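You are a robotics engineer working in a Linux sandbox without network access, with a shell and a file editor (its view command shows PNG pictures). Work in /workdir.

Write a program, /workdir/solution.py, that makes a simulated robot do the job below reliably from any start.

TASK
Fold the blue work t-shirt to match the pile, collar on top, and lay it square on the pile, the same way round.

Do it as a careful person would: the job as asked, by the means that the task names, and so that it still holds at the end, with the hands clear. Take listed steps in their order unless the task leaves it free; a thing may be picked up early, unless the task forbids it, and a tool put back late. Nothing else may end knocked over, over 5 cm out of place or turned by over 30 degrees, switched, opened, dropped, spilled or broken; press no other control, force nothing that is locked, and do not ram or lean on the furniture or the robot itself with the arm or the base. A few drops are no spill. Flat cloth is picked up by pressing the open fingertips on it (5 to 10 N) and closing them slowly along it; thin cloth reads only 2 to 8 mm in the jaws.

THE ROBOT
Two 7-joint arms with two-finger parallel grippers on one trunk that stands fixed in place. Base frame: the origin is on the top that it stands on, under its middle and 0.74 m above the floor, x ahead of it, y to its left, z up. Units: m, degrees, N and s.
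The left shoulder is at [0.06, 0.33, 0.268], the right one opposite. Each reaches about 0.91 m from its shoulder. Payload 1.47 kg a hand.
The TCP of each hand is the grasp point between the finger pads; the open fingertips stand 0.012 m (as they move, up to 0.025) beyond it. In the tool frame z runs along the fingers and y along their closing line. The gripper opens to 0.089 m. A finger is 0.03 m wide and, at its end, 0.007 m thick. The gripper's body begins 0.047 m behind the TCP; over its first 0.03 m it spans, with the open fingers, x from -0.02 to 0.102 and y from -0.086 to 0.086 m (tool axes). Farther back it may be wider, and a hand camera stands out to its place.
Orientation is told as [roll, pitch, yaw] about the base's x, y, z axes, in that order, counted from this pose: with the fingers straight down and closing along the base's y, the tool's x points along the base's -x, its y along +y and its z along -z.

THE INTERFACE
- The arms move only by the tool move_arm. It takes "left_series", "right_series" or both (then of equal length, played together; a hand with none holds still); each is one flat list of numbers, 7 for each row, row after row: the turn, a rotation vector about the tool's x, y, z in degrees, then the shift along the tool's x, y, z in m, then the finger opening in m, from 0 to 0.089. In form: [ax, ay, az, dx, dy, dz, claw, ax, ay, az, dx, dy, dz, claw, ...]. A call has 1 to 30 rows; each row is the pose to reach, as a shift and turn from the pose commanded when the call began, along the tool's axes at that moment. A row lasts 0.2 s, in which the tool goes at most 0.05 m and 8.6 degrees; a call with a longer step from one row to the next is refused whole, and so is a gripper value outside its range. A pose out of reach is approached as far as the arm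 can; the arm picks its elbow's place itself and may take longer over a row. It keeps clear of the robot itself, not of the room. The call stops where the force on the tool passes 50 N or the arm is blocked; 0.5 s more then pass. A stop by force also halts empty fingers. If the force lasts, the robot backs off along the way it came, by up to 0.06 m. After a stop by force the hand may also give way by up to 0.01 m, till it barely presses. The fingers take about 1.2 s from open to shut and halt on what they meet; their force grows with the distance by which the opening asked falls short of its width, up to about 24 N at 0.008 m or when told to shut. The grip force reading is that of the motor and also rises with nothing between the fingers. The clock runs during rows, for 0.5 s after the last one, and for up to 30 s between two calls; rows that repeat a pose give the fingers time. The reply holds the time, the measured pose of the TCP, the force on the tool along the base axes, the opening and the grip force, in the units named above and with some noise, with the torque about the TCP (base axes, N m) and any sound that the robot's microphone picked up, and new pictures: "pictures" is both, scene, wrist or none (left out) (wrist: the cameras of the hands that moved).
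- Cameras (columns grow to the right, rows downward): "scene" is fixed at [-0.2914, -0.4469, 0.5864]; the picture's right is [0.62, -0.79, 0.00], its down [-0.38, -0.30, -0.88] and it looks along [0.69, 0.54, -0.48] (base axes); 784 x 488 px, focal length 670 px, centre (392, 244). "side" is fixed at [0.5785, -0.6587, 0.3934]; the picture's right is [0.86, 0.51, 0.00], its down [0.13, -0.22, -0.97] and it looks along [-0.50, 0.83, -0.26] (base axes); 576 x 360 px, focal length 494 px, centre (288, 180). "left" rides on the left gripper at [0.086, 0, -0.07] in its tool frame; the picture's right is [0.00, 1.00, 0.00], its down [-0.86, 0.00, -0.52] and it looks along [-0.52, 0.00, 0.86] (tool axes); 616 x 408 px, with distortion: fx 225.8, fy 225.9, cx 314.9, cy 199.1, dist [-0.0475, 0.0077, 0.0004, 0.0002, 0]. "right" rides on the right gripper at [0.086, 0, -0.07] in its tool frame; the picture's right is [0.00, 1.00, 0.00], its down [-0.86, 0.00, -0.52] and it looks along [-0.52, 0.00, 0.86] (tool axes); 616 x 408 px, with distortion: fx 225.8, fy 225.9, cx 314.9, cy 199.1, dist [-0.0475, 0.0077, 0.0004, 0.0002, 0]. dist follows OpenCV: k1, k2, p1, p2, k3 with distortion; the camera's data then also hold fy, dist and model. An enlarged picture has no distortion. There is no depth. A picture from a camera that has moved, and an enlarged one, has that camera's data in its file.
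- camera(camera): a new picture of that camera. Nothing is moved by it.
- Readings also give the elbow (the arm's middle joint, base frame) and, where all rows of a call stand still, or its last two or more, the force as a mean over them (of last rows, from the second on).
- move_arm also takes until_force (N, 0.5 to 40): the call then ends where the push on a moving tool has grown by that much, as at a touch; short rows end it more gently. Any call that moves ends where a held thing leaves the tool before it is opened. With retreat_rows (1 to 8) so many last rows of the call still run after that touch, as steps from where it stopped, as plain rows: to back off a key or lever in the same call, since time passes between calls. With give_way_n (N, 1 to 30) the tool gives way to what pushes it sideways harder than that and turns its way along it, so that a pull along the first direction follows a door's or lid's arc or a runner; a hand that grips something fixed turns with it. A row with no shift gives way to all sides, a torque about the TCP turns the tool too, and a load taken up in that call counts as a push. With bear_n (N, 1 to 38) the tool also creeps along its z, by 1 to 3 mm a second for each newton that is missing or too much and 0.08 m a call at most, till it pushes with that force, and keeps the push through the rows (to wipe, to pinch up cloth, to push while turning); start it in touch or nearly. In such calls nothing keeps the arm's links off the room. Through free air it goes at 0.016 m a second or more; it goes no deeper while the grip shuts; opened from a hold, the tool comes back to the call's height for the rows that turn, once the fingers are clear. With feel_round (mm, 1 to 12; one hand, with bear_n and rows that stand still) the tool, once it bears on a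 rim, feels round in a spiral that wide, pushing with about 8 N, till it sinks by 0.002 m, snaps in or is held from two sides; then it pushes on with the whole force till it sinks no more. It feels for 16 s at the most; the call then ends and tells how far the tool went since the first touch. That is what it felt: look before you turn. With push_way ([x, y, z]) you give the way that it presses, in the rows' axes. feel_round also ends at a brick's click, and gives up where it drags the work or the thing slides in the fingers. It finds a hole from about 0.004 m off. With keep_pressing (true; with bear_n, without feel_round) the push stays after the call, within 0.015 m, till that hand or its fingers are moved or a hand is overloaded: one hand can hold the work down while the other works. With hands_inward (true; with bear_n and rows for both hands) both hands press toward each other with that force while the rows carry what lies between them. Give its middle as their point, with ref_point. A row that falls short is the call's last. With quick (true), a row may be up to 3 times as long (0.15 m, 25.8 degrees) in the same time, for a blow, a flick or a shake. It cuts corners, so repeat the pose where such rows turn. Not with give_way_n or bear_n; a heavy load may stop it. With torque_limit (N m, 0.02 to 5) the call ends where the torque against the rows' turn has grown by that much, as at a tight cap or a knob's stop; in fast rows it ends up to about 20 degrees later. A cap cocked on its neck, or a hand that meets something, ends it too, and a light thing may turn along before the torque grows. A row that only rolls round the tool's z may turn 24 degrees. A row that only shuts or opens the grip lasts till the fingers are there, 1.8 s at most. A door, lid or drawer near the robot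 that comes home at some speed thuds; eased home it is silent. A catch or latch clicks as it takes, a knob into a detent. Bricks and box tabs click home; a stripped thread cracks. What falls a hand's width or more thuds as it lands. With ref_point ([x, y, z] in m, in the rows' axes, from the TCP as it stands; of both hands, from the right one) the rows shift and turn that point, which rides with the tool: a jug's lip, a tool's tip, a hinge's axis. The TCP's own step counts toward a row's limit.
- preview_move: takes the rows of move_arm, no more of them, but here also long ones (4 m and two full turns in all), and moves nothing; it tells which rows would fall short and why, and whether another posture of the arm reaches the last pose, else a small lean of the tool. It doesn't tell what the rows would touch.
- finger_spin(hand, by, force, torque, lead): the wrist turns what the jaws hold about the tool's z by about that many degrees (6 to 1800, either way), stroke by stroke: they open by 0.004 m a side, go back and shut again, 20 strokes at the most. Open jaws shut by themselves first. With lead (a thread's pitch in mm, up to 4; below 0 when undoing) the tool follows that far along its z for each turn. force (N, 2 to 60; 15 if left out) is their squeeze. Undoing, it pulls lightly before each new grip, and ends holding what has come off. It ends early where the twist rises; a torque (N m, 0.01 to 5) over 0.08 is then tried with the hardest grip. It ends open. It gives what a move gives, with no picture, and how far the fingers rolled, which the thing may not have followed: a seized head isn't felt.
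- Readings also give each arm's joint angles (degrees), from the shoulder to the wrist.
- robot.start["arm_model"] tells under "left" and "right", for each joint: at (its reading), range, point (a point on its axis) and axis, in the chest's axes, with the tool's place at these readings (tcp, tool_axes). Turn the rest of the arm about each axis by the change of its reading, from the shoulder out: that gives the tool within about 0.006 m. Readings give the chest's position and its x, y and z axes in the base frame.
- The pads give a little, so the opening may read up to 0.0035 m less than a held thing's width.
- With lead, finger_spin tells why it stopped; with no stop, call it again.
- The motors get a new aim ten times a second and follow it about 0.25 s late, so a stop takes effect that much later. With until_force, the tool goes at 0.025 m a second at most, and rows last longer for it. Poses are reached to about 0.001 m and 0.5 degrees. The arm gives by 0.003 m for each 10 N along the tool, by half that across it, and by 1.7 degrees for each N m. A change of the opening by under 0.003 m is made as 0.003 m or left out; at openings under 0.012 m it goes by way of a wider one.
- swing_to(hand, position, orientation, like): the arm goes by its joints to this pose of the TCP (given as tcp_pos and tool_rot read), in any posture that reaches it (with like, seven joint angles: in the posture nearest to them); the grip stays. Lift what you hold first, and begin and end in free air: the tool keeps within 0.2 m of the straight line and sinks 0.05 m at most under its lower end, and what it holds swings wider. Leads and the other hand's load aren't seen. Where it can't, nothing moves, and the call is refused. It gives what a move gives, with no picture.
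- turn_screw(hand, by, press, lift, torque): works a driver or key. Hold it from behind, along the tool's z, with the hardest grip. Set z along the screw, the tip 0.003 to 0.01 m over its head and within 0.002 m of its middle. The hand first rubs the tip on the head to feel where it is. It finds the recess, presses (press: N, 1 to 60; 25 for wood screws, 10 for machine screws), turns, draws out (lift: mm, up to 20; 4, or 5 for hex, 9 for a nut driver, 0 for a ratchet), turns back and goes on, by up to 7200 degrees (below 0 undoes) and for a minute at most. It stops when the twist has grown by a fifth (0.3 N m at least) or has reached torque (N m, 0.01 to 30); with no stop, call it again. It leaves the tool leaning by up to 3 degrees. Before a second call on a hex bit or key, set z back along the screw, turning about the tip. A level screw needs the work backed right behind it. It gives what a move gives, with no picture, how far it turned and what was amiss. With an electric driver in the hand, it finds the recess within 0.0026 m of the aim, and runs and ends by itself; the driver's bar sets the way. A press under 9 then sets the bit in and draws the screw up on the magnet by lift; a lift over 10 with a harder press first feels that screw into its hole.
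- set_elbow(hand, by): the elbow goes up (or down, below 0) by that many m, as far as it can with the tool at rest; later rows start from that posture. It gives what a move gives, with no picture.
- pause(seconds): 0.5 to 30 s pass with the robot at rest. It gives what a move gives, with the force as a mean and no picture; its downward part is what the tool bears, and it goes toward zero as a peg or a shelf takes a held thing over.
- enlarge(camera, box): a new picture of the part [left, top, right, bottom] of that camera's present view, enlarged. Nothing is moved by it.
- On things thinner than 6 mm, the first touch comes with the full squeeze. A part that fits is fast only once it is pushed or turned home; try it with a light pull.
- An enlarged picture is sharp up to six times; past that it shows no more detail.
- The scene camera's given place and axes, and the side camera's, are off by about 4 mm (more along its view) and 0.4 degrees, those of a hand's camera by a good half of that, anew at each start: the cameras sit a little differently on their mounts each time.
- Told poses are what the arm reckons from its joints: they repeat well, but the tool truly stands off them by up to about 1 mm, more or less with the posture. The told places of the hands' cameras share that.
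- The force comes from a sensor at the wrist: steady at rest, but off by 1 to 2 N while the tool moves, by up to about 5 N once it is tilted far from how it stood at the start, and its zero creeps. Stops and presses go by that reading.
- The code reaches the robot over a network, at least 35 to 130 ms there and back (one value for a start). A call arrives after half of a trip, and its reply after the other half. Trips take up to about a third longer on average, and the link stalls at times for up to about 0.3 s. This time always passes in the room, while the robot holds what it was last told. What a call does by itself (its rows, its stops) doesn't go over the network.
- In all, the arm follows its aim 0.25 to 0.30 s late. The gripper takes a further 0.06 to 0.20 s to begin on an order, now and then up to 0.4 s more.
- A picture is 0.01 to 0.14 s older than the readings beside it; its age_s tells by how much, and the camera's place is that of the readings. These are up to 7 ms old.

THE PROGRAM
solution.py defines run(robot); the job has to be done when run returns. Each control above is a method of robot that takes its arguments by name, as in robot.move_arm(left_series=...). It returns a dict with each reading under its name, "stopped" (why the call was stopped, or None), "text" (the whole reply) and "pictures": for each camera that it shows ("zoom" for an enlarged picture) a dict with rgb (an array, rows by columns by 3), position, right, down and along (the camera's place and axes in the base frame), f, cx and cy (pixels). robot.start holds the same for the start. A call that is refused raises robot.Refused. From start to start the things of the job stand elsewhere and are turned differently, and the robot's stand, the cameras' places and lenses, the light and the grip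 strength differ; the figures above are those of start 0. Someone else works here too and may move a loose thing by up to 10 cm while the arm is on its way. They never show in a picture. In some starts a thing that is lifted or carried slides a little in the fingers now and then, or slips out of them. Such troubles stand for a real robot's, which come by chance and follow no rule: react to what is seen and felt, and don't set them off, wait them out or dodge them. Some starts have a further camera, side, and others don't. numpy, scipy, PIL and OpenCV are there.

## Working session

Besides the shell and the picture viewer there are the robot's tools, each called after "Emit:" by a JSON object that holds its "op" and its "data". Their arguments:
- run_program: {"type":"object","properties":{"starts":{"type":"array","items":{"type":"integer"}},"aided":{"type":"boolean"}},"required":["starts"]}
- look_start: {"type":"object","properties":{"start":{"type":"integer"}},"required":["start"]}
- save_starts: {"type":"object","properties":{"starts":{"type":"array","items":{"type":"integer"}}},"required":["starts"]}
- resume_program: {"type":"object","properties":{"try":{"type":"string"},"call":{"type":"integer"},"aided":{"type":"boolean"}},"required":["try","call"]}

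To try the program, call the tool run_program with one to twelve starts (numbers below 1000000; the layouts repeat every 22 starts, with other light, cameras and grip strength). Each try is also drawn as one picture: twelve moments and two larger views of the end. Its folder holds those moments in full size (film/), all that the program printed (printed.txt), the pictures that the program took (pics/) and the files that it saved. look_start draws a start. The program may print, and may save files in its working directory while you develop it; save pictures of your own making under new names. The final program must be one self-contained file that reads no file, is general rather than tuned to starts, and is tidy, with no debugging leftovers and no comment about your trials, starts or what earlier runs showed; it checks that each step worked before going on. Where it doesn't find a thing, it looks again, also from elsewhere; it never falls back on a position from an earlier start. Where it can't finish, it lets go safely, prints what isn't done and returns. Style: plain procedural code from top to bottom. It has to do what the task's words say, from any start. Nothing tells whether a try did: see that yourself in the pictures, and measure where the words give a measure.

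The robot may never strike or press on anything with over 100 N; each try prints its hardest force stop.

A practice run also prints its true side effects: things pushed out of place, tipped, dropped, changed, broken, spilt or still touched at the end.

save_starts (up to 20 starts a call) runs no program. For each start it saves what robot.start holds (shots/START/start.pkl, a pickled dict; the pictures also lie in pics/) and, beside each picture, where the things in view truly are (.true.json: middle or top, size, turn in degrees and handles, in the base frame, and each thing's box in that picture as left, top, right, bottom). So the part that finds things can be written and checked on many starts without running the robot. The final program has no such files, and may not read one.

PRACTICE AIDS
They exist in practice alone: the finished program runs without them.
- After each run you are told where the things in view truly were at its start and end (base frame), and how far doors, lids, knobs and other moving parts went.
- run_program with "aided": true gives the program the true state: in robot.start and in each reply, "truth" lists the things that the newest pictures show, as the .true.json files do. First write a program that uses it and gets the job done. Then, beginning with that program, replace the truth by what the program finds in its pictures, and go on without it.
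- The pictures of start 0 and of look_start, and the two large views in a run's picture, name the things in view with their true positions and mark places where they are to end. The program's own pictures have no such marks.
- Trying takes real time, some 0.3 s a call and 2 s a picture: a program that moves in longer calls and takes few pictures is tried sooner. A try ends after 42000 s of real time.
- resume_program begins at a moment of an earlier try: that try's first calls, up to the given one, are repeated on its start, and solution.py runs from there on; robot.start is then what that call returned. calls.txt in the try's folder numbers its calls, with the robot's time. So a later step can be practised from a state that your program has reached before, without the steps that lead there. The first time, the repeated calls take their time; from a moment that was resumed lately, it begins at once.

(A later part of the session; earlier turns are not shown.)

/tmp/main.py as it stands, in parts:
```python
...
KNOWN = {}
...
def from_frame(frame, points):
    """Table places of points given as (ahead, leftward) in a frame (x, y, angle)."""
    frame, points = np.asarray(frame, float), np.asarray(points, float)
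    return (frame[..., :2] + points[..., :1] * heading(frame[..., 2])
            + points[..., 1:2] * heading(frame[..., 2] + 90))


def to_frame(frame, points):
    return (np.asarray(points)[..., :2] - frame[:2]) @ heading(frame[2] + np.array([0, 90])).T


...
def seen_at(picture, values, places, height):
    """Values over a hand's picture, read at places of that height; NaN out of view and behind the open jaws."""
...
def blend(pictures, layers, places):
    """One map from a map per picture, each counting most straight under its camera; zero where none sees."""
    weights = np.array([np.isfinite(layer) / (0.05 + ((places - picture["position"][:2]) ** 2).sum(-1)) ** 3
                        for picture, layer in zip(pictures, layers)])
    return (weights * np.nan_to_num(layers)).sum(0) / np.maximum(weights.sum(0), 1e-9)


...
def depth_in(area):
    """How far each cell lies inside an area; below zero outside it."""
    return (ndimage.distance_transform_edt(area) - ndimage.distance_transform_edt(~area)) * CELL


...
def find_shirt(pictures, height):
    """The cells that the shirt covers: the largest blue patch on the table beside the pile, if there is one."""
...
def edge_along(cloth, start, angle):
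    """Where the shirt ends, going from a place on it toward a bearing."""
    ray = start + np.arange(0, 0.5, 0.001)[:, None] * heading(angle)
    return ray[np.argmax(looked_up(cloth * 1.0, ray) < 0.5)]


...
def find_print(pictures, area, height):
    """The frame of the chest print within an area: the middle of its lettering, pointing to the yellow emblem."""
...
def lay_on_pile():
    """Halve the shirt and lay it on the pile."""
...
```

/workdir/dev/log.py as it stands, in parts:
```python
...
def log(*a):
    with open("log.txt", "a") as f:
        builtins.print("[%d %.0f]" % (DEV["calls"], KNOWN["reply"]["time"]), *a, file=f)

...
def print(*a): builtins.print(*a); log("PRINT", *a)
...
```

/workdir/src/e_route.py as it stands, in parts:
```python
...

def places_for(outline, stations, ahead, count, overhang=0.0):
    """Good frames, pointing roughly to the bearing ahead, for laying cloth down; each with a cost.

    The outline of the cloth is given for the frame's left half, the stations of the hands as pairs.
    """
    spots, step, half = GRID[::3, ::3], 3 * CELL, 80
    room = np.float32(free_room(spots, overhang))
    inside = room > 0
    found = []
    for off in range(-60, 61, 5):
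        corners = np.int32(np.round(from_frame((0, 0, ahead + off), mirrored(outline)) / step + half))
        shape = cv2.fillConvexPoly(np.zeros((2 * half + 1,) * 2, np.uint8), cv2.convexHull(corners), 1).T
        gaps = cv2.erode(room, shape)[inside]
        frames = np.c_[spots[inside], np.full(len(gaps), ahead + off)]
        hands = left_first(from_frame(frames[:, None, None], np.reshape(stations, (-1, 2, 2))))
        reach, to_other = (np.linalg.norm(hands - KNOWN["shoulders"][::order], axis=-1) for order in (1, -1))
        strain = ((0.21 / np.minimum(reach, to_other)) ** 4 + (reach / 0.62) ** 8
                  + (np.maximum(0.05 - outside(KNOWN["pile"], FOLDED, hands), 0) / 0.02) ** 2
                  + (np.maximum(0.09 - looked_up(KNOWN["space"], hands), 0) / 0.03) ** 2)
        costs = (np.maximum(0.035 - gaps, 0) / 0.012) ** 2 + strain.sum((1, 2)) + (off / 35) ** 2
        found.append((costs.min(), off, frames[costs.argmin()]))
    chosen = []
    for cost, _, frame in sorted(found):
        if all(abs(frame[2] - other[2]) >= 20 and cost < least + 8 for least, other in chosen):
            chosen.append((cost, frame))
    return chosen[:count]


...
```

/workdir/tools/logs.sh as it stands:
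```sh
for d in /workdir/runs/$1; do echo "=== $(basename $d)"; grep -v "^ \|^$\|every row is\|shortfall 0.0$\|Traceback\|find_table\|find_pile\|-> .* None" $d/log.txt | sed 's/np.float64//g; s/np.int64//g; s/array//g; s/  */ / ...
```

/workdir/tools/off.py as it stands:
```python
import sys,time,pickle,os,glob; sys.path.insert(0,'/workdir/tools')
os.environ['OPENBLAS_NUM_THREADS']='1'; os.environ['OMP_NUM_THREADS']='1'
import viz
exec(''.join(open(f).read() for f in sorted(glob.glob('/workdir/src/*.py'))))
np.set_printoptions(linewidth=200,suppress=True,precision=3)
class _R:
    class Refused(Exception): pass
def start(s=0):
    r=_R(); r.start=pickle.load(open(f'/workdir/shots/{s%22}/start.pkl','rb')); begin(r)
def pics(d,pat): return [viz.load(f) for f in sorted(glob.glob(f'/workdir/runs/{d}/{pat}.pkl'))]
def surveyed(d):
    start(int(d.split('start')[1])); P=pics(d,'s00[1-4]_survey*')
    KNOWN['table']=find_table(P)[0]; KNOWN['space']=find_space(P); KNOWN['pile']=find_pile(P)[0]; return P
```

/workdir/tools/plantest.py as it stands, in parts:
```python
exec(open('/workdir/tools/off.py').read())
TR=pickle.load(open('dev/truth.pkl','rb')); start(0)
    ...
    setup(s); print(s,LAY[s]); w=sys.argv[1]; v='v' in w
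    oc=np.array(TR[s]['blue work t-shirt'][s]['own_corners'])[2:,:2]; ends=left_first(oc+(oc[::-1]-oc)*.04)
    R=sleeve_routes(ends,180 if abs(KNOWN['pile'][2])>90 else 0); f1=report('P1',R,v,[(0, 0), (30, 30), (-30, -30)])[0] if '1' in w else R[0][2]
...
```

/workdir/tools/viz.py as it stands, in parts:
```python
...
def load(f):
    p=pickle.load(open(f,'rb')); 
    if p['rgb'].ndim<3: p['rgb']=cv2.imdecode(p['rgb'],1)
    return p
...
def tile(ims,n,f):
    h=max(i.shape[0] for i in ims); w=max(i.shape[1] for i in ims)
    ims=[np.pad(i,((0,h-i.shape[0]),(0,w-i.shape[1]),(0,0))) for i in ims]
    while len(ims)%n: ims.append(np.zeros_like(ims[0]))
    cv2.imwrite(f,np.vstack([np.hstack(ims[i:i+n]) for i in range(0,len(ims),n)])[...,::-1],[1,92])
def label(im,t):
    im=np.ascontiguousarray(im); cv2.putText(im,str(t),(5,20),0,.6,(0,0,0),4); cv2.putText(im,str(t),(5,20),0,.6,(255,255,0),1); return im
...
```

```bash
cd /workdir
python3 tools/packs.py '023*' 360 1; python3 tools/tops.py '023*' .003 'flat|sides|pile' 6; python3 tools/p4.py '023*' | grep -E 'measured|corners'; bash tools/logs.sh '023*' 'xxxx' | grep -E 'taut|start|crowded|!!.*short|plans|PRINT|pack off' | cut -c1-170
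```

```text
runs/023_start23 pile [  0.596  -0.427 217.   ] measured off [-0.002 -0.003] 0.1
   corners [-162 -119] [157 -98] [174 125] [-176  129] top 0.113
runs/023_start24 pile [ 0.225  0.575 -5.   ] measured off [-0.002  0.003] -0.6
   corners [-178  136] [-143 -136] [ 172 -118] [150 152] top 0.105
runs/023_start30 pile [  0.351  -0.26  188.   ] measured off [-0.001  0.003] -0.9
   corners [-173  134] [-168 -121] [ 155 -119] [149 153] top 0.109
runs/023_start37 pile [  0.558  -0.352 230.   ] measured off [0.002 0.002] -0.6
   corners [-170  138] [-169 -117] [ 167 -133] [155 155] top 0.106
runs/023_start39 pile [0.251 0.57  5.   ] measured off [0.003 0.002] -0.5
   corners [-168  141] [-156 -133] [ 130 -208] [163 122] top 0.103
=== 023_start23
[17 30] plans 9 7.2s [24, 29] [ .436 .05 220. ]
[28 65] taut .551 -> .651 lean [22. 39.] w [5.6 3.6] dF [.9 .4]
[38 82] plans 8 6.3s [17, 20, 21, 25] [ .19 -.178 40. ]
[49 122] taut .401 -> .440 lean [38. 35.] w [2.4 3.6] dF [2.4 3. ]
[62 143] plans 32 13.7s [61, 62, 69, 70] [ .274 -.052 -75. ]
[73 200] taut .534 -> .593 lean [5. 8.] w [2.8 3.6] dF [.7 1. ]
[91 232] plans 6 10.1s [12, 16, 29, 32, 37] 0
[102 272] taut .145 -> .162 lean [66. 20.] w [3.6 6.4] dF [2.6 2.2]
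[115 298] pack off [ .006 -.003] .558850211150542
=== 023_start24
[17 33] plans 18 11.9s [17, 17, 17, 17] [ .25 .104 -30. ]
[28 70] taut .551 -> .650 lean [17. 7.] w [3.6 4. ] dF [1.1 1.1]
[38 87] plans 12 8.7s [19, 21, 22, 23] [ .556 .038 160. ]
[49 126] taut .403 -> .447 lean [59. 43.] w [2.7 2.1] dF [1.9 1.6]
[62 144] plans 32 14.8s [59, 61, 63, 64] [ .424 -.022 -95. ]
[73 202] taut .532 -> .579 lean [5. 3.] w [4. 3.6] dF [2.1 2.3]
[91 235] plans 6 9.3s [39, 39, 47, 47, 2992] 3
[102 276] taut .149 -> .168 lean [10. 69.] w [7.1 5.7] dF [1.1 1.4]
[118 309] pack off [.013 .029] 10.971838879468038
=== 023_start30
[15 24] plans 18 12.6s [9, 10, 14, 15] [ .466 .248 175. ]
[26 67] taut .550 -> .650 lean [32. 33.] w [4.4 4. ] dF [.8 1.1]
[36 83] plans 8 6.0s [13, 14, 17, 19] [.154 .296 . ]
[47 126] taut .403 -> .443 lean [39. 45.] w [3.6 2.8] dF [2.2 2.3]
[60 149] plans 32 12.3s [41, 41, 71, 71] [ .346 .242 -110. ]
[71 205] taut .536 -> .581 lean [19. 13.] w [3.6 3.2] dF [3.1 3.3]
[87 229] plans 12 14.3s [11, 12, 27, 28, 35] 0
[98 275] taut .138 -> .158 lean [27. 12.] w [6.4 6.8] dF [.9 1.4]
[111 301] pack off [.003 .004] .9256129032002605
=== 023_start32
[17 33] plans 9 7.1s [24, 27] [ .418 .11 180. ]
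[28 64] taut .548 -> .648 lean [26. 27.] w [4.3 3.2] dF [.5 .7]
[38 79] plans 8 4.3s [38, 41, 43, 44] [.094 .002 . ]
[49 118] taut .402 -> .446 lean [35. 37.] w [3.5 2.4] dF [1.9 1.7]
[62 140] plans 32 10.7s [111, 111, 121, 121] [ .334 .086 85. ]
[73 191] taut .535 -> .571 lean [15. 10.] w [4.1 3.2] dF [2.1 2.5]
[91 227] plans 6 11.5s [74, 85, 105, 470, 1253] 0
[95 251] !! preview_move left hand would fall short row 14, 15, 16, 17, 18, 19 (row 14: the arm would meet the other arm; short by .078 m and 2.0 degrees; no clear postur
[95 251] !! preview_move right hand would fall short row 8, 14, 15, 16, 17, 18, 19 (row 8: the arm would meet the robot's body; short by .024 m and 5.0 degrees; another p
[99 261] !! preview_move left hand would fall short row 14, 15, 16, 17, 18, 19 (row 14: the arm would meet the other arm; short by .087 m and 2.0 degrees; no clear postur
[99 261] !! preview_move right hand would fall short row 8, 14, 15, 16, 17, 18, 19 (row 8: the arm would meet the robot's body; short by .022 m and 3.0 degrees; another p
[104 273] !! preview_move left hand would fall short row 14, 15, 16, 17, 18, 19 (row 14: the arm would meet the other arm; short by .086 m and 2.0 degrees; no clear postu
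[104 273] !! preview_move right hand would fall short row 8, 15, 16, 17, 18, 19 (row 8: the arm would meet the robot's body; short by .024 m and 4.0 degrees; another post
[109 288] !! preview_move left hand would fall short row 8, 18 (row 8: the arm would meet the other arm; short by .1 m and 17.0 degrees; no clear posture reaches the last
[109 288] !! preview_move right hand would fall short row 8 (row 8: the arm would meet the other arm; short by .089 m and 48.0 degrees; another posture of the arm reaches
[109 288] PRINT Setback in lay_on_pile: the arms do not reach
[119 318] plans 6 12.9s [477, 483, 1030, 1361, 1455] 3
[123 344] !! preview_move left hand would fall short row 12, 17, 18 (row 12: the arm would meet the other arm; short by .043 m and 7.0 degrees; no clear posture reaches t
[123 344] !! preview_move right hand would fall short row 7, 8, 9, 10, 11, 12, 13 (row 7: the arm would meet the robot's body; short by .007 m and 1.0 degrees; another po
[127 356] !! preview_move left hand would fall short row 12, 13, 15, 19 (row 12: the arm would meet the other arm; short by .014 m and 2.0 degrees; no clear posture reach
[127 356] !! preview_move right hand would fall short row 8, 9, 10, 11, 12, 13, 14 (row 8: the arm would meet the robot's body; short by .195 m and 175.0 degrees; another
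[127 356] PRINT Setback in lay_on_pile: the arms do not reach
[138 390] plans 6 12.6s [105, 142, 149, 518, 564] 0
[142 416] !! preview_move left hand would fall short row 7 (row 7: the arm would meet the other arm; short by .178 m and 48.0 degrees; another posture of the arm reaches 
[142 416] !! preview_move right hand would fall short row 7 (row 7: the arm would meet the other arm; short by .33 m and 95.0 degrees; another posture of the arm reaches 
[147 430] !! preview_move left hand would fall short row 7, 13 (row 7: the arm would meet the other arm; short by .211 m and 62.0 degrees; no clear posture reaches the la
[147 430] !! preview_move right hand would fall short row 7, 8, 9, 10, 11, 12, 13 (row 7: the arm would meet the other arm; short by .338 m and 101.0 degrees; another pos
[151 443] !! preview_move left hand would fall short row 7, 13 (row 7: the arm would meet the other arm; short by .211 m and 62.0 degrees; no clear posture reaches the la
[151 443] !! preview_move right hand would fall short row 7, 8, 9, 10, 11, 12, 13 (row 7: the arm would meet the other arm; short by .338 m and 101.0 degrees; another pos
[156 462] !! preview_move left hand would fall short row 12, 13 (row 12: the arm would meet the other arm; short by .017 m and 2.0 degrees; no clear posture reaches the l
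[156 462] !! preview_move right hand would fall short row 8, 9, 10, 11, 12, 13 (row 8: the arm would meet the robot's body; short by .187 m and 169.0 degrees; another pos
[160 476] !! preview_move left hand would fall short row 12, 19 (row 12: the arm would meet the other arm; short by .011 m and 2.0 degrees; no clear posture reaches the l
[160 476] !! preview_move right hand would fall short row 8, 9, 10, 11, 12, 13 (row 8: the arm would meet the robot's body; short by .201 m and 172.0 degrees; another pos
[160 476] PRINT Setback in lay_on_pile: the arms do not reach
[172 516] plans 6 11.3s [563, 605, 621, 1811, 1926] 3
[177 542] !! preview_move left hand would fall short row 12, 14 (row 12: the arm would meet the other arm; short by .011 m and 2.0 degrees; no clear posture reaches the l
[177 542] !! preview_move right hand would fall short row 8, 9, 10, 11, 12 (row 8: the arm would meet the robot's body; short by .181 m and 161.0 degrees; another posture
[182 559] !! preview_move left hand would fall short row 12 (row 12: the arm would meet the other arm; short by .026 m and 4.0 degrees; no clear posture reaches the last 
[182 559] !! preview_move right hand would fall short row 8, 9, 10, 11, 12 (row 8: the arm would meet the robot's body; short by .175 m and 159.0 degrees; another posture
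[182 559] PRINT Setback in lay_on_pile: the arms do not reach
[194 599] plans 6 13.3s [270, 307, 552, 569, 666] 0
[199 629] !! preview_move right hand would fall short row 12, 13, 14, 15, 16, 17, 18, 19 (row 12: the arm would meet the robot's body; short by .018 m and 2.0 degrees; an
[206 645] PRINT Setback in lay_on_pile: a move was stopped: stopped in row 7 (left hand): the force on the tool passed its limit at 61 N (the readings are from after the 
[210 660] PRINT Not done: Halve the shirt and lay it on the pile. See that the shirt lies square on the pile.
=== 023_start37
[17 29] plans 9 6.6s [52, 52] [ .394 .086 225. ]
[28 66] taut .552 -> .653 lean [13. 40.] w [6.8 3.2] dF [.5 .7]
[38 84] plans 4 3.4s [32, 36] [ .16 -.154 45. ]
[49 121] taut .402 -> .437 lean [37. 27.] w [3.2 3.6] dF [1.8 2.6]
[62 141] plans 24 12.3s [76, 76, 110, 152] [ .25 -.202 -95. ]
[73 198] taut .535 -> .576 lean [12. 17.] w [2. 4.] dF [2.5 2.9]
[91 228] plans 6 10.4s [7, 11, 23, 25, 33] 0
[102 266] taut .140 -> .159 lean [65. 13.] w [5.9 4. ] dF [.9 .6]
[115 288] pack off [.011 .01 ] 5.402007781150303
=== 023_start39
[17 32] plans 18 13.7s [18, 18, 18, 19] [ .232 -.13 20. ]
[28 71] taut .549 -> .649 lean [15. 19.] w [4. 5.1] dF [.4 .7]
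[38 86] plans 12 8.7s [19, 21, 22, 22] [ .562 .068 165. ]
[48 125] PRINT Setback in lay_flat: the left hand does not hold the cloth
[49 127] PRINT Setback in lay_flat: a move was stopped: stopped in row 7 (left hand): the held thing left the tool; the commanded pose is now the measured one
[53 131] PRINT Setback in lay_flat: the hem does not lie open
[55 131] plans 18 17.9s [11, 11, 12, 12] [ .232 -.13 20. ]
[66 184] taut .409 -> .648 lean [15. 12.] w [4. 6.1] dF [2.7 3. ]
[76 200] plans 12 7.7s [19, 21, 22, 25] [ .562 .068 165. ]
[87 240] taut .401 -> .418 lean [59. 49.] w [3.6 2.5] dF [1.9 2.2]
[100 256] plans 32 13.4s [47, 48, 48, 49] [ .424 .08 80. ]
[111 314] taut .536 -> .578 lean [2. 7.] w [4.4 2.5] dF [2.6 2.7]
[129 347] plans 6 15.3s [32, 36, 42, 289, 300] 0
[140 391] taut .153 -> .171 lean [17. 88.] w [5.1 4. ] dF [1.9 2.6]
[153 420] pack off [ .004 -.008] -1.7672319450099963
```

View /workdir/view/a.jpg

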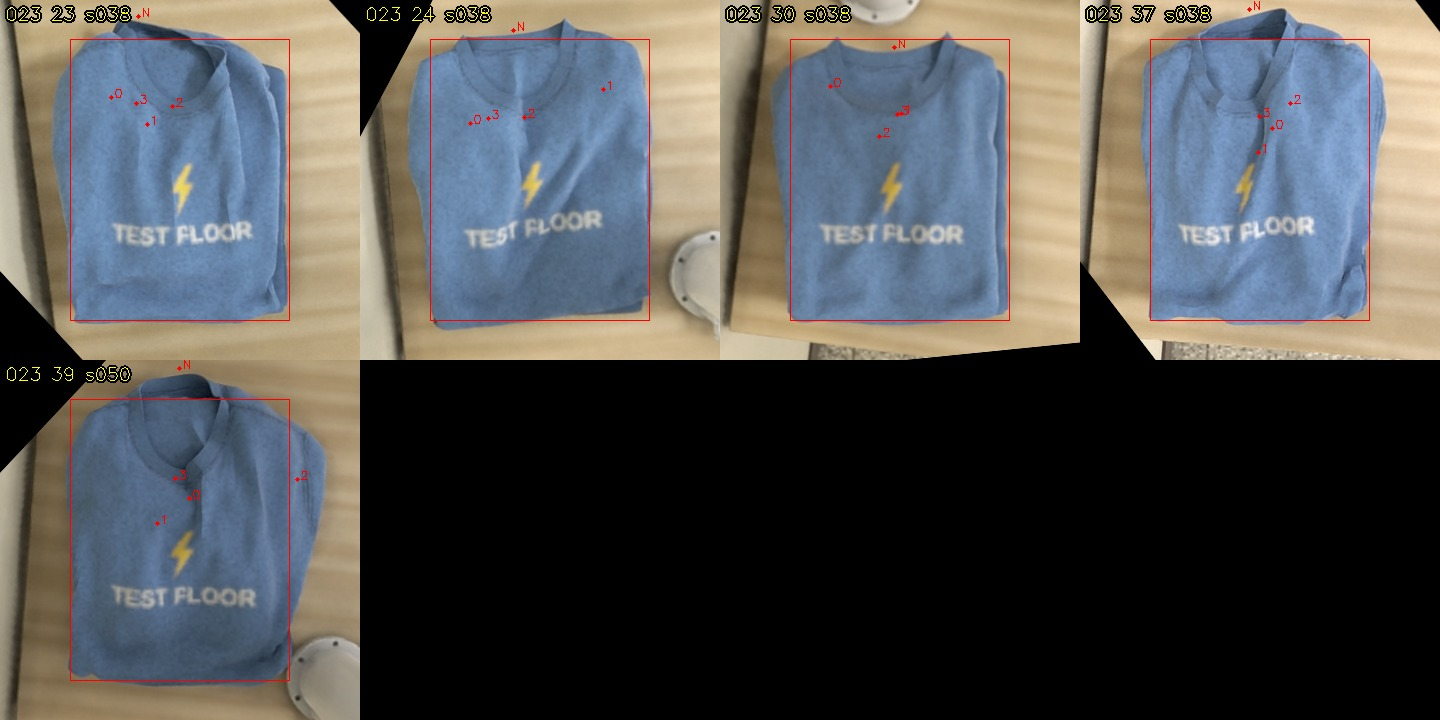

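View /workdir/view/b.jpg

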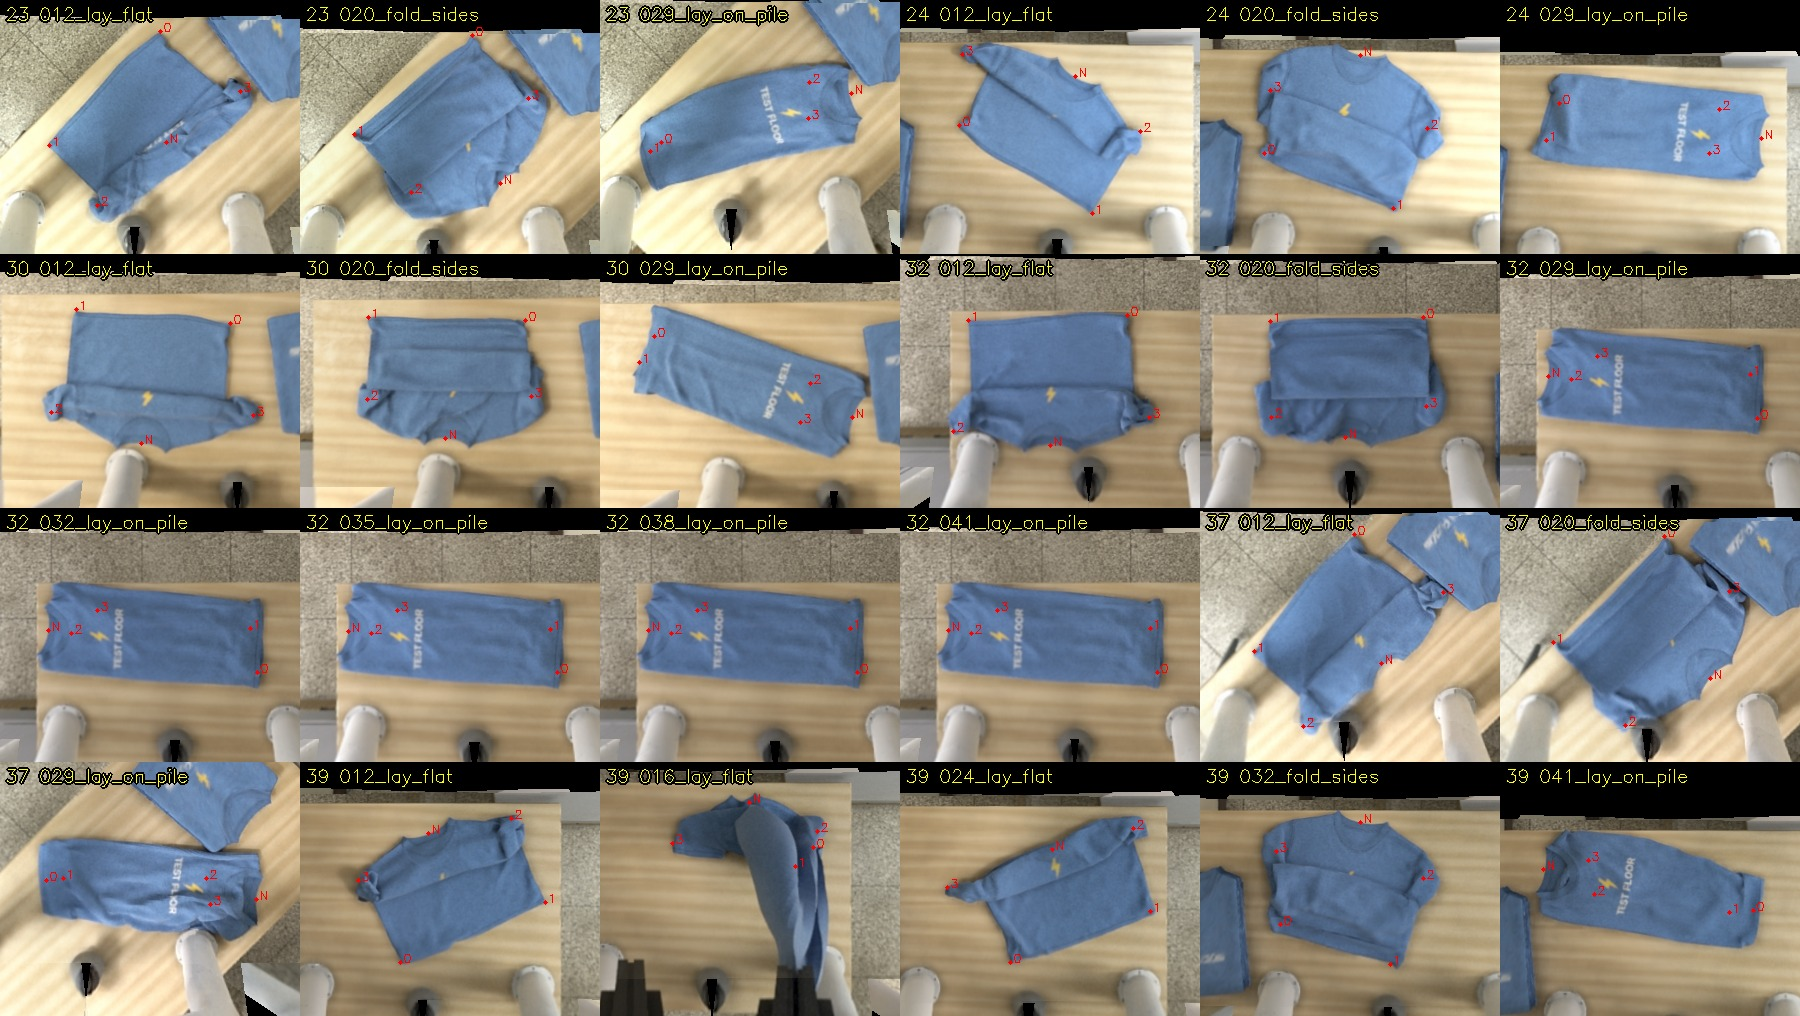

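```bash
cd /workdir
for d in runs/021_* runs/022_* runs/023_*; do echo -n "${d#runs/} "; sed -n '/== fold_sides/,$p' $d/log.txt | grep pinched | sed 's/ \+/ /g; s/\[ /[/g' | awk '{printf "%s z %s %s w %s %s | ", $1, $6, $9, $10, $11}'; echo; done; cat > /tmp/t.py <<'EOF'
exec(open('tools/off.py').read())
ims=[]
for d in ('022_start22','022_start25','022_start50'):
    for f in sorted(glob.glob(f'runs/{d}/s*lay_on_pile_z_0*.pkl'))[:1]+sorted(glob.glob(f'runs/{d}/s*lay_on_pile_z4*.pkl')):
        p=viz.load(f); ims.append(viz.label(cv2.resize(p['rgb'],(560,360)),f[5:-4]))
viz.tile(ims,3,'view/a.jpg')
EOF
python3 /tmp/t.py
```

```text
021_start22 [72 z 0.003] 0.003] w [4. 3.6] | [106 z 0.005] 0.006] w [7.2 6.8] | 
021_start27 [72 z 0.003] 0.004] w [4.3 3.5] | [101 z 0.011] 0.007] w [6.7 7.3] | 
021_start29 [72 z 0.004] 0.003] w [4.4 4.4] | [101 z 0.008] 0.006] w [8.1 6. | 
021_start46 
021_start50 [72 z 0.004] 0.004] w [4. 4.3] | [101 z 0.005] 0.006] w [7.3 7.3] | 
021_start60 
022_start22 [72 z 0.004] 0.003] w [3.6 4.4] | [101 z 0.012] 0.006] w [6.8 6.8] | [134 z 0.525] 0.069] w [88.8 6.8] | 
022_start25 [70 z 0.004] 0.003] w [2.7 3. | [97 z 0.007] 0.004] w [7.2 4.9] | [131 z 0.525] 0.066] w [88.9 4.2] | 
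022_start27 [72 z 0.005] 0.006] w [4.3 4.3] | [101 z 0.014] 0.006] w [6.5 7.3] | [135 z 0.524] 0.067] w [88.8 3.2] | 
022_start29 [72 z 0.002] 0.004] w [3.6 4.4] | [101 z 0.004] 0.013] w [4.4 6. | [121 z 0.004] 0.012] w [6.8 8.1] | [158 z 0.064] 0.525] w [4.8 88.8] | 
022_start50 [72 z 0.004] 0.004] w [3.3 4. | [101 z 0.01 -0.055 w 0.006] [3.6 | [121 z 0.009] 0.006] w [5.6 9.2] | [156 z 0.525] 0.069] w [88.8 3.6] | 
022_start60 [82 z 0.008] 0.005] w [4.1 4.3] | [111 z 0.011] 0.006] w [7.1 7.6] | [145 z 0.526] 0.065] w [88.8 6.4] | 
023_start23 [70 z 0.003] 0.008] w [2.8 4. | [99 z 0.007] 0.007] w [4. 6.8] | 
023_start24 [70 z 0.006] 0.002] w [4.4 4. | [99 z 0.005] 0.011] w [7.1 6.3] | 
023_start30 [68 z 0.003] 0.003] w [3.6 3.6] | [95 z 0.006] 0.007] w [6.4 7.2] | 
023_start32 [70 z 0.008] 0.003] w [4.3 3.2] | [203 z 0.014] 0.007] w [5.1 7.6] | 
023_start37 [70 z 0.004] 0.005] w [4.9 4. | [99 z 0.014] 0.004] w [6.5 4. | 
023_start39 [108 z 0.003] 0.003] w [4.4 4. | [137 z 0.006] 0.011] w [6.1 4.4] | 
```

View /workdir/view/a.jpg

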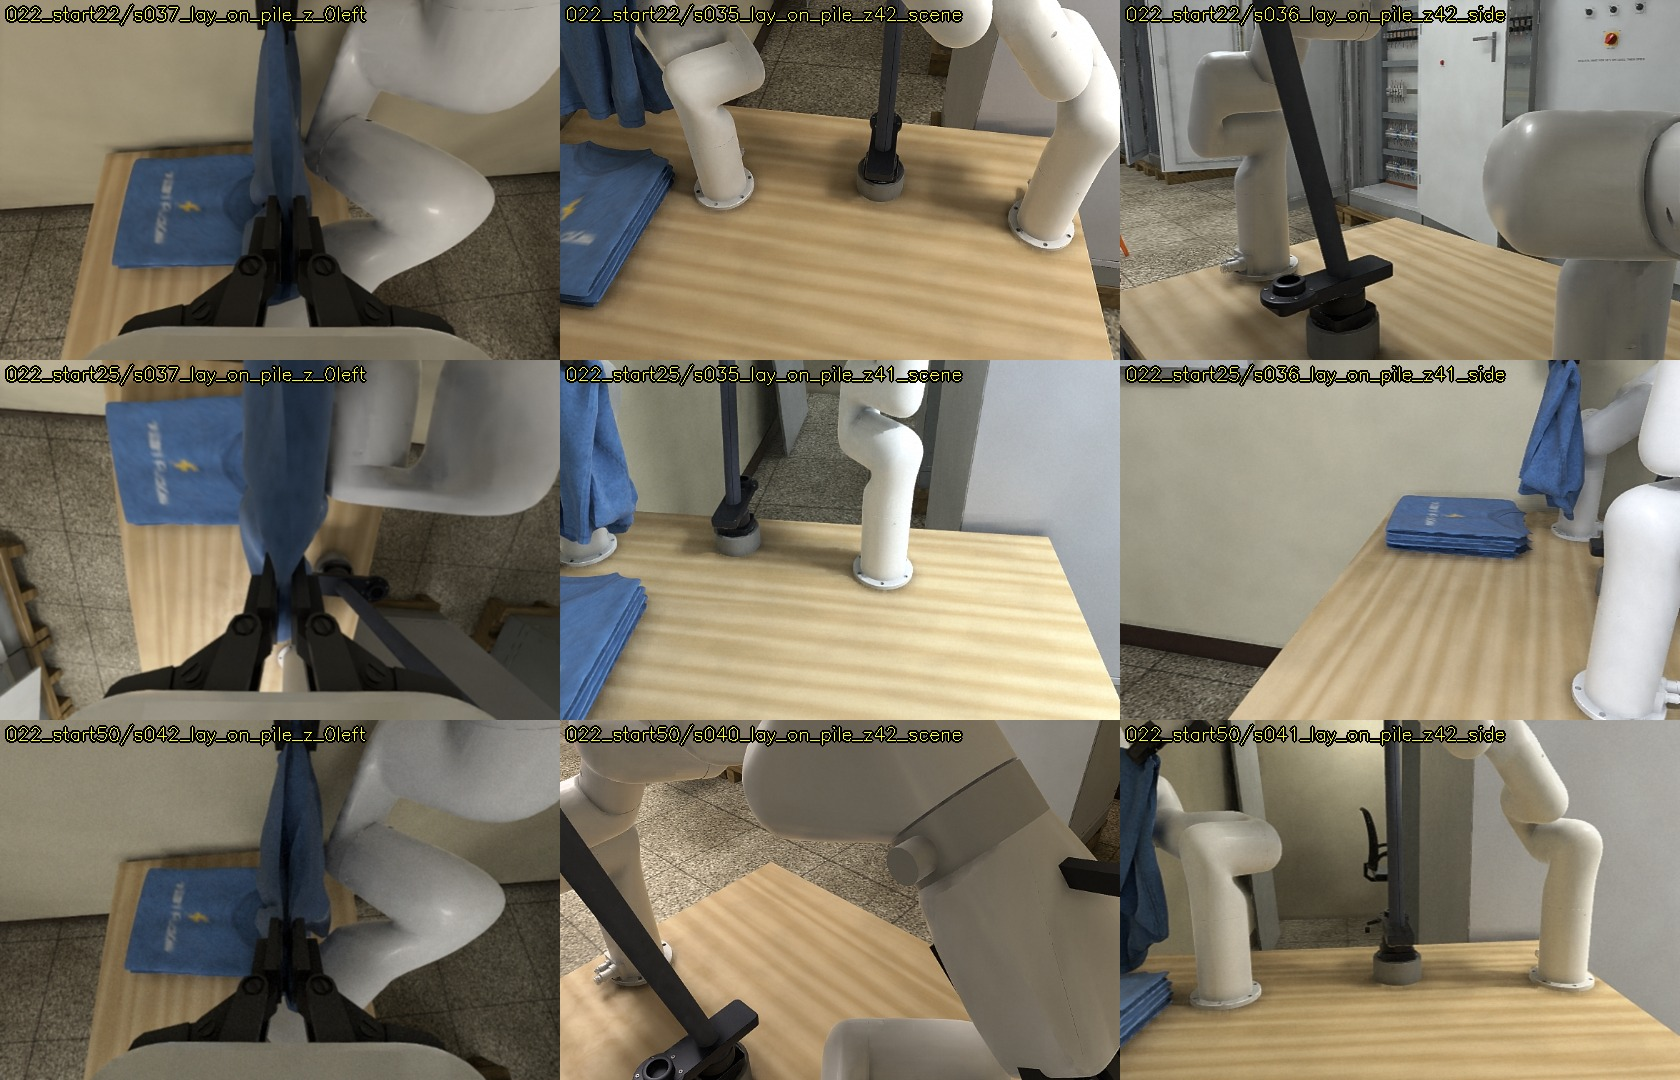

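```bash
cd /workdir && cat > tools/strips.py <<'EOF'
# strips in the lettering's frame: half widths, pinches; picture in view/b.jpg
exec(open('/workdir/tools/off.py').read())
ims=[]; A=np.array([-.39,-.33,-.22,-.112,0,.1,.16]); print('stations',A)
for d in sorted(sum([glob.glob('runs/'+a) for a in sys.argv[1].split(',')],[])):
    fs=sorted(glob.glob(d+'/s*lay_on_pile_*T.pkl')); pr=[(f,g) for f,g in zip(fs,fs[1:]) if 'leftT' in f and 'rightT' in g]
    if not pr: continue
    P=list(map(viz.load,pr[0])); KNOWN.update(P[0]['known']); c=find_shirt(P,.008); F=find_print(P,depth_in(c)>.02,.012)
    if F is None: continue
    L=open(d+'/log.txt').read(); num=lambda s:np.array(re.findall(r'-?\d+\.?\d*',s),float)
    m=re.search(r'== lay_on_pile.*?pinched([^\n]*)',L,re.S); v=num(m.group(1)) if m else np.zeros(8); pin=to_frame(F,v[:6].reshape(2,3))
    h=num(re.findall(r'  at ([^\n]*?) err',L[:L.index('== lay_on_pile')])[-1]).reshape(2,3); held=np.sign(to_frame(F,h)[:,1].mean())
    for sg in (1,-1):
        e=[sg*to_frame(F,edge_along(c,from_frame(F,(a,0)),F[2]+90*sg))[1] for a in A]; k=np.argmax(sg*pin[:,1])
        print(d[5:].replace('start','') if sg>0 else ' '*6,'held' if sg==held else 'laid',np.int32(np.round(np.array(e)*1000)),'pinch %3d w %.1f'%(1000*sg*pin[k,1],v[6+k]),'THIN' if 0<v[6+k]<5.2 else '')
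    res=.002; U=from_frame(F,np.stack(np.meshgrid(np.arange(.29,-.47,-res),np.arange(.2,-.2,-res),indexing='ij'),-1))
    im=np.dstack([blend(P,[seen_at(p,p['rgb'][...,k]*1.,U,.008) for p in P],U) for k in range(3)]); im=np.uint8(np.clip(255*(im/255)**.8,0,255)).copy()
    px=lambda q:np.int32((np.array([.29,.2])-q)/res)[::-1]
    for t in P[0]['truth'] or P[1]['truth'] or []:
        if t['name'].startswith('blue'):
            for k,Q in enumerate(t['own_corners']+[t['neck']]): q=px(to_frame(F,Q)); cv2.circle(im,q,2,(255,0,0),-1); cv2.putText(im,'0123N'[k],q+[3,0],0,.4,(255,0,0),1)
    for q,w in zip(pin,v[6:]): cv2.circle(im,px(q),4,(255,255,0) if w<5.2 else (0,255,0),1)
    for q in to_frame(F,h): cv2.drawMarker(im,px(q),(255,255,255),0,7)
    ims.append(viz.label(im,d[5:].replace('_start',' ')))
viz.tile(ims,8,'view/b.jpg')
EOF
python3 tools/strips.py '021*,022*,023*'
```

```text
stations [-0.39  -0.33  -0.22  -0.112  0.     0.1    0.16 ]
021_22 laid [130 131 127 125 128 135 130] pinch  77 w 6.8 
       held [149 160 150 151 147 146 141] pinch  97 w 7.2 
021_27 held [133 136 141 140 140 146 147] pinch  89 w 7.3 
       laid [158 151 140 134 130 126 121] pinch  85 w 6.7 
021_29 laid [115 112 129 133 136 138 135] pinch  79 w 8.1 
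       held [144 149 152 150 146 143 138] pinch  92 w 6.0 
021_50 laid [123 115 108 118 118 119 113] pinch  68 w 7.3 
       held [150 146 155 157 157 158 154] pinch 107 w 7.3 
022_22 held [101 115 121 129 135 143 143] pinch  87 w 6.8 
       laid [ 63 120 128 132 132 130 130] pinch  74 w 6.8 
022_25 held [ 99 110 114 114 118 118 112] pinch  63 w 4.9 THIN
       laid [175 169 159 156 159 160 155] pinch 111 w 7.2 
022_27 held [  0 112 120 120 121 129 131] pinch  79 w 7.3 
       laid [  0 143 136 141 141 140 139] pinch  80 w 6.5 
022_29 held [122 123 125 124 125 130 129] pinch  85 w 4.4 THIN
       laid [109 119 131 137 137 137 134] pinch  76 w 6.0 
022_50 laid [ 49  97 110 136 139 135 129] pinch  84 w 7.6 
       held [120 128 127 127 130 136 136] pinch  76 w 3.6 THIN
022_60 held [120 118 117 113 115 124 128] pinch  78 w 7.6 
       laid [ 30 138 136 135 134 132 129] pinch  88 w 7.1 
023_23 laid [ 64  97 124 132 129 121 106] pinch  71 w 6.8 
       held [117 114 117 117 124 134 139] pinch  72 w 4.0 THIN
023_24 laid [119 132 134 133 135 138 137] pinch  74 w 7.1 
       held [132 135 131 128 126 125 122] pinch  65 w 6.3 
023_30 held [108 114 118 120 122 129 131] pinch  59 w 7.2 
       laid [156 139 141 139 137 132 130] pinch  87 w 6.4 
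023_32 laid [125 123 122 122 117 111 107] pinch  63 w 7.6 
       held [126 128 137 145 146 156 160] pinch  72 w 5.1 THIN
023_37 held [ 85  98 108 113 111  87 117] pinch  56 w 4.0 THIN
       laid [ 94 135 137 137 138 121 131] pinch  76 w 6.5 
023_39 held [103 119 128 129 131 139 140] pinch  70 w 6.1 
       laid [102 107 128 142 149 142 136] pinch  76 w 4.4 THIN
```

View /workdir/view/b.jpg

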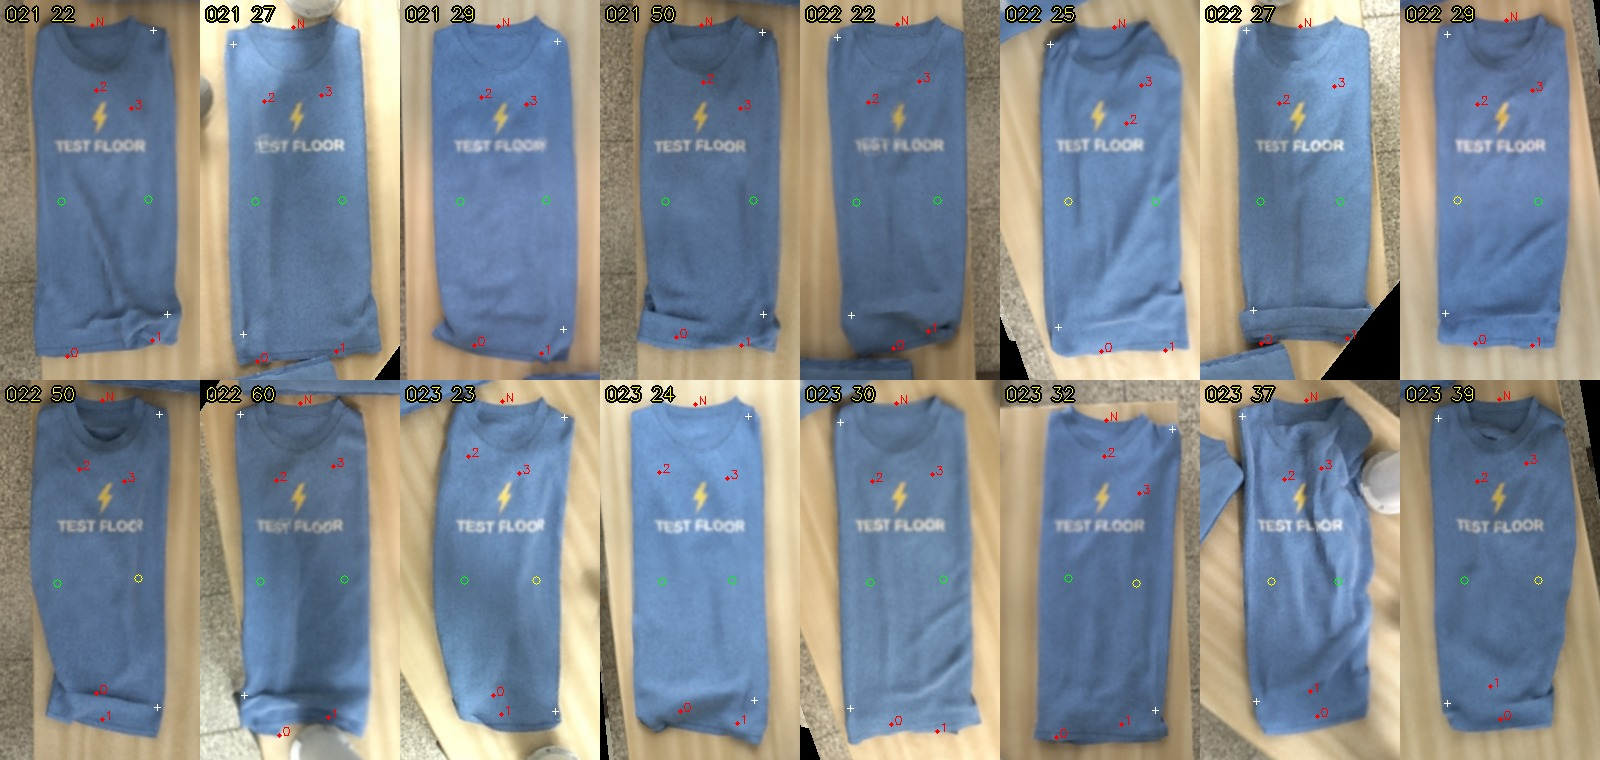

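```bash
cd /workdir && cat > /tmp/t.py <<'EOF'
exec(open('tools/off.py').read())
ims=[]
for d in ('021_start29','022_start29','022_start25','022_start50','023_start23','023_start32','023_start39','023_start30','023_start24'):
    for f in sorted(glob.glob(f'runs/{d}/s*fold_sides_z2*.pkl')):
        p=viz.load(f); r=p['rgb'].astype(float); m=ndimage.binary_opening((r[...,2]-r[...,0])/(r[...,2]+r[...,0]+20)>.15,iterations=2)
        T=[t for t in p['truth'] or [] if t['name'].startswith('blue')]
        if not T: continue
        l,t,rr,b=map(int,T[0]['box']); l=max(l-10,0); t=max(t-20,0); c=p['rgb'][t:b+10,l:rr+10]
        if m[t:b,l:rr].sum()<14000: continue
        s=min(440/c.shape[1],330/c.shape[0]); ims.append(viz.label(np.uint8(255*(cv2.resize(c,None,fx=s,fy=s)/255)**.75),f[5:16]+f[-10:-4]))
print(len(ims)); viz.tile(ims[:12],4,'view/a.jpg')
EOF
python3 /tmp/t.py
```

```text
Traceback (most recent call last):
  File "/tmp/t.py", line 8, in <module>
    l,t,rr,b=map(int,T[0]['box']); l=max(l-10,0); t=max(t-20,0); c=p['rgb'][t:b+10,l:rr+10]
                     ~~~~^^^^^^^
KeyError: 'box'
```

View /workdir/view/a.jpg

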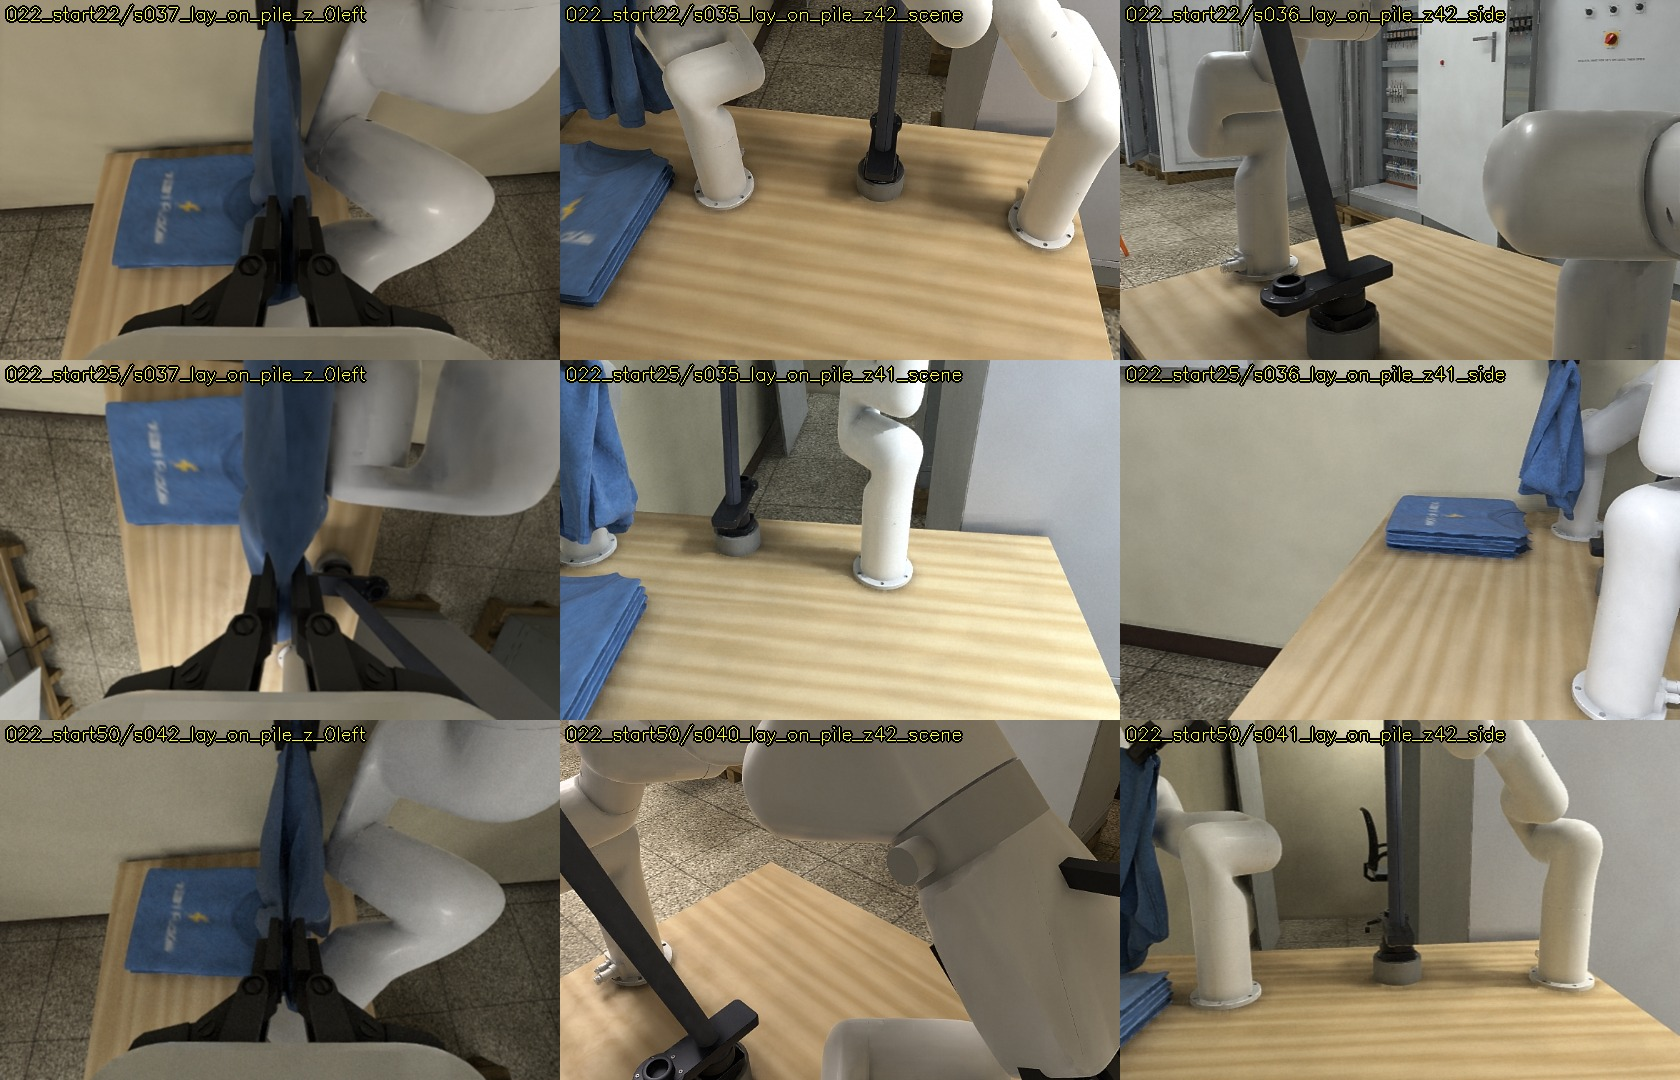

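```bash
cd /workdir && cat > /tmp/t.py <<'EOF'
exec(open('tools/off.py').read())
ims=[]
for d in ('021_start29','022_start29','022_start25','022_start50','023_start23','023_start32','023_start39','023_start30','023_start24'):
    for f in sorted(glob.glob(f'runs/{d}/s*fold_sides_z2*.pkl')):
        p=viz.load(f); r=p['rgb'].astype(float); m=ndimage.binary_opening((r[...,2]-r[...,0])/(r[...,2]+r[...,0]+20)>.15,iterations=2)
        lab,n=ndimage.label(m)
        if not n: continue
        m=lab==1+np.bincount(lab.ravel())[1:].argmax()
        if m.sum()<24000: continue
        y,x=np.nonzero(m); c=p['rgb'][max(y.min()-20,0):y.max()+10,max(x.min()-10,0):x.max()+10]
        s=min(400/c.shape[1],280/c.shape[0]); ims.append(viz.label(np.uint8(255*(cv2.resize(c,None,fx=s,fy=s)/255)**.75),f[5:16]+f[-10:-4]))
print(len(ims)); viz.tile(ims[:12],4,'view/c.jpg')
EOF
python3 /tmp/t.py
```

```text
14
```

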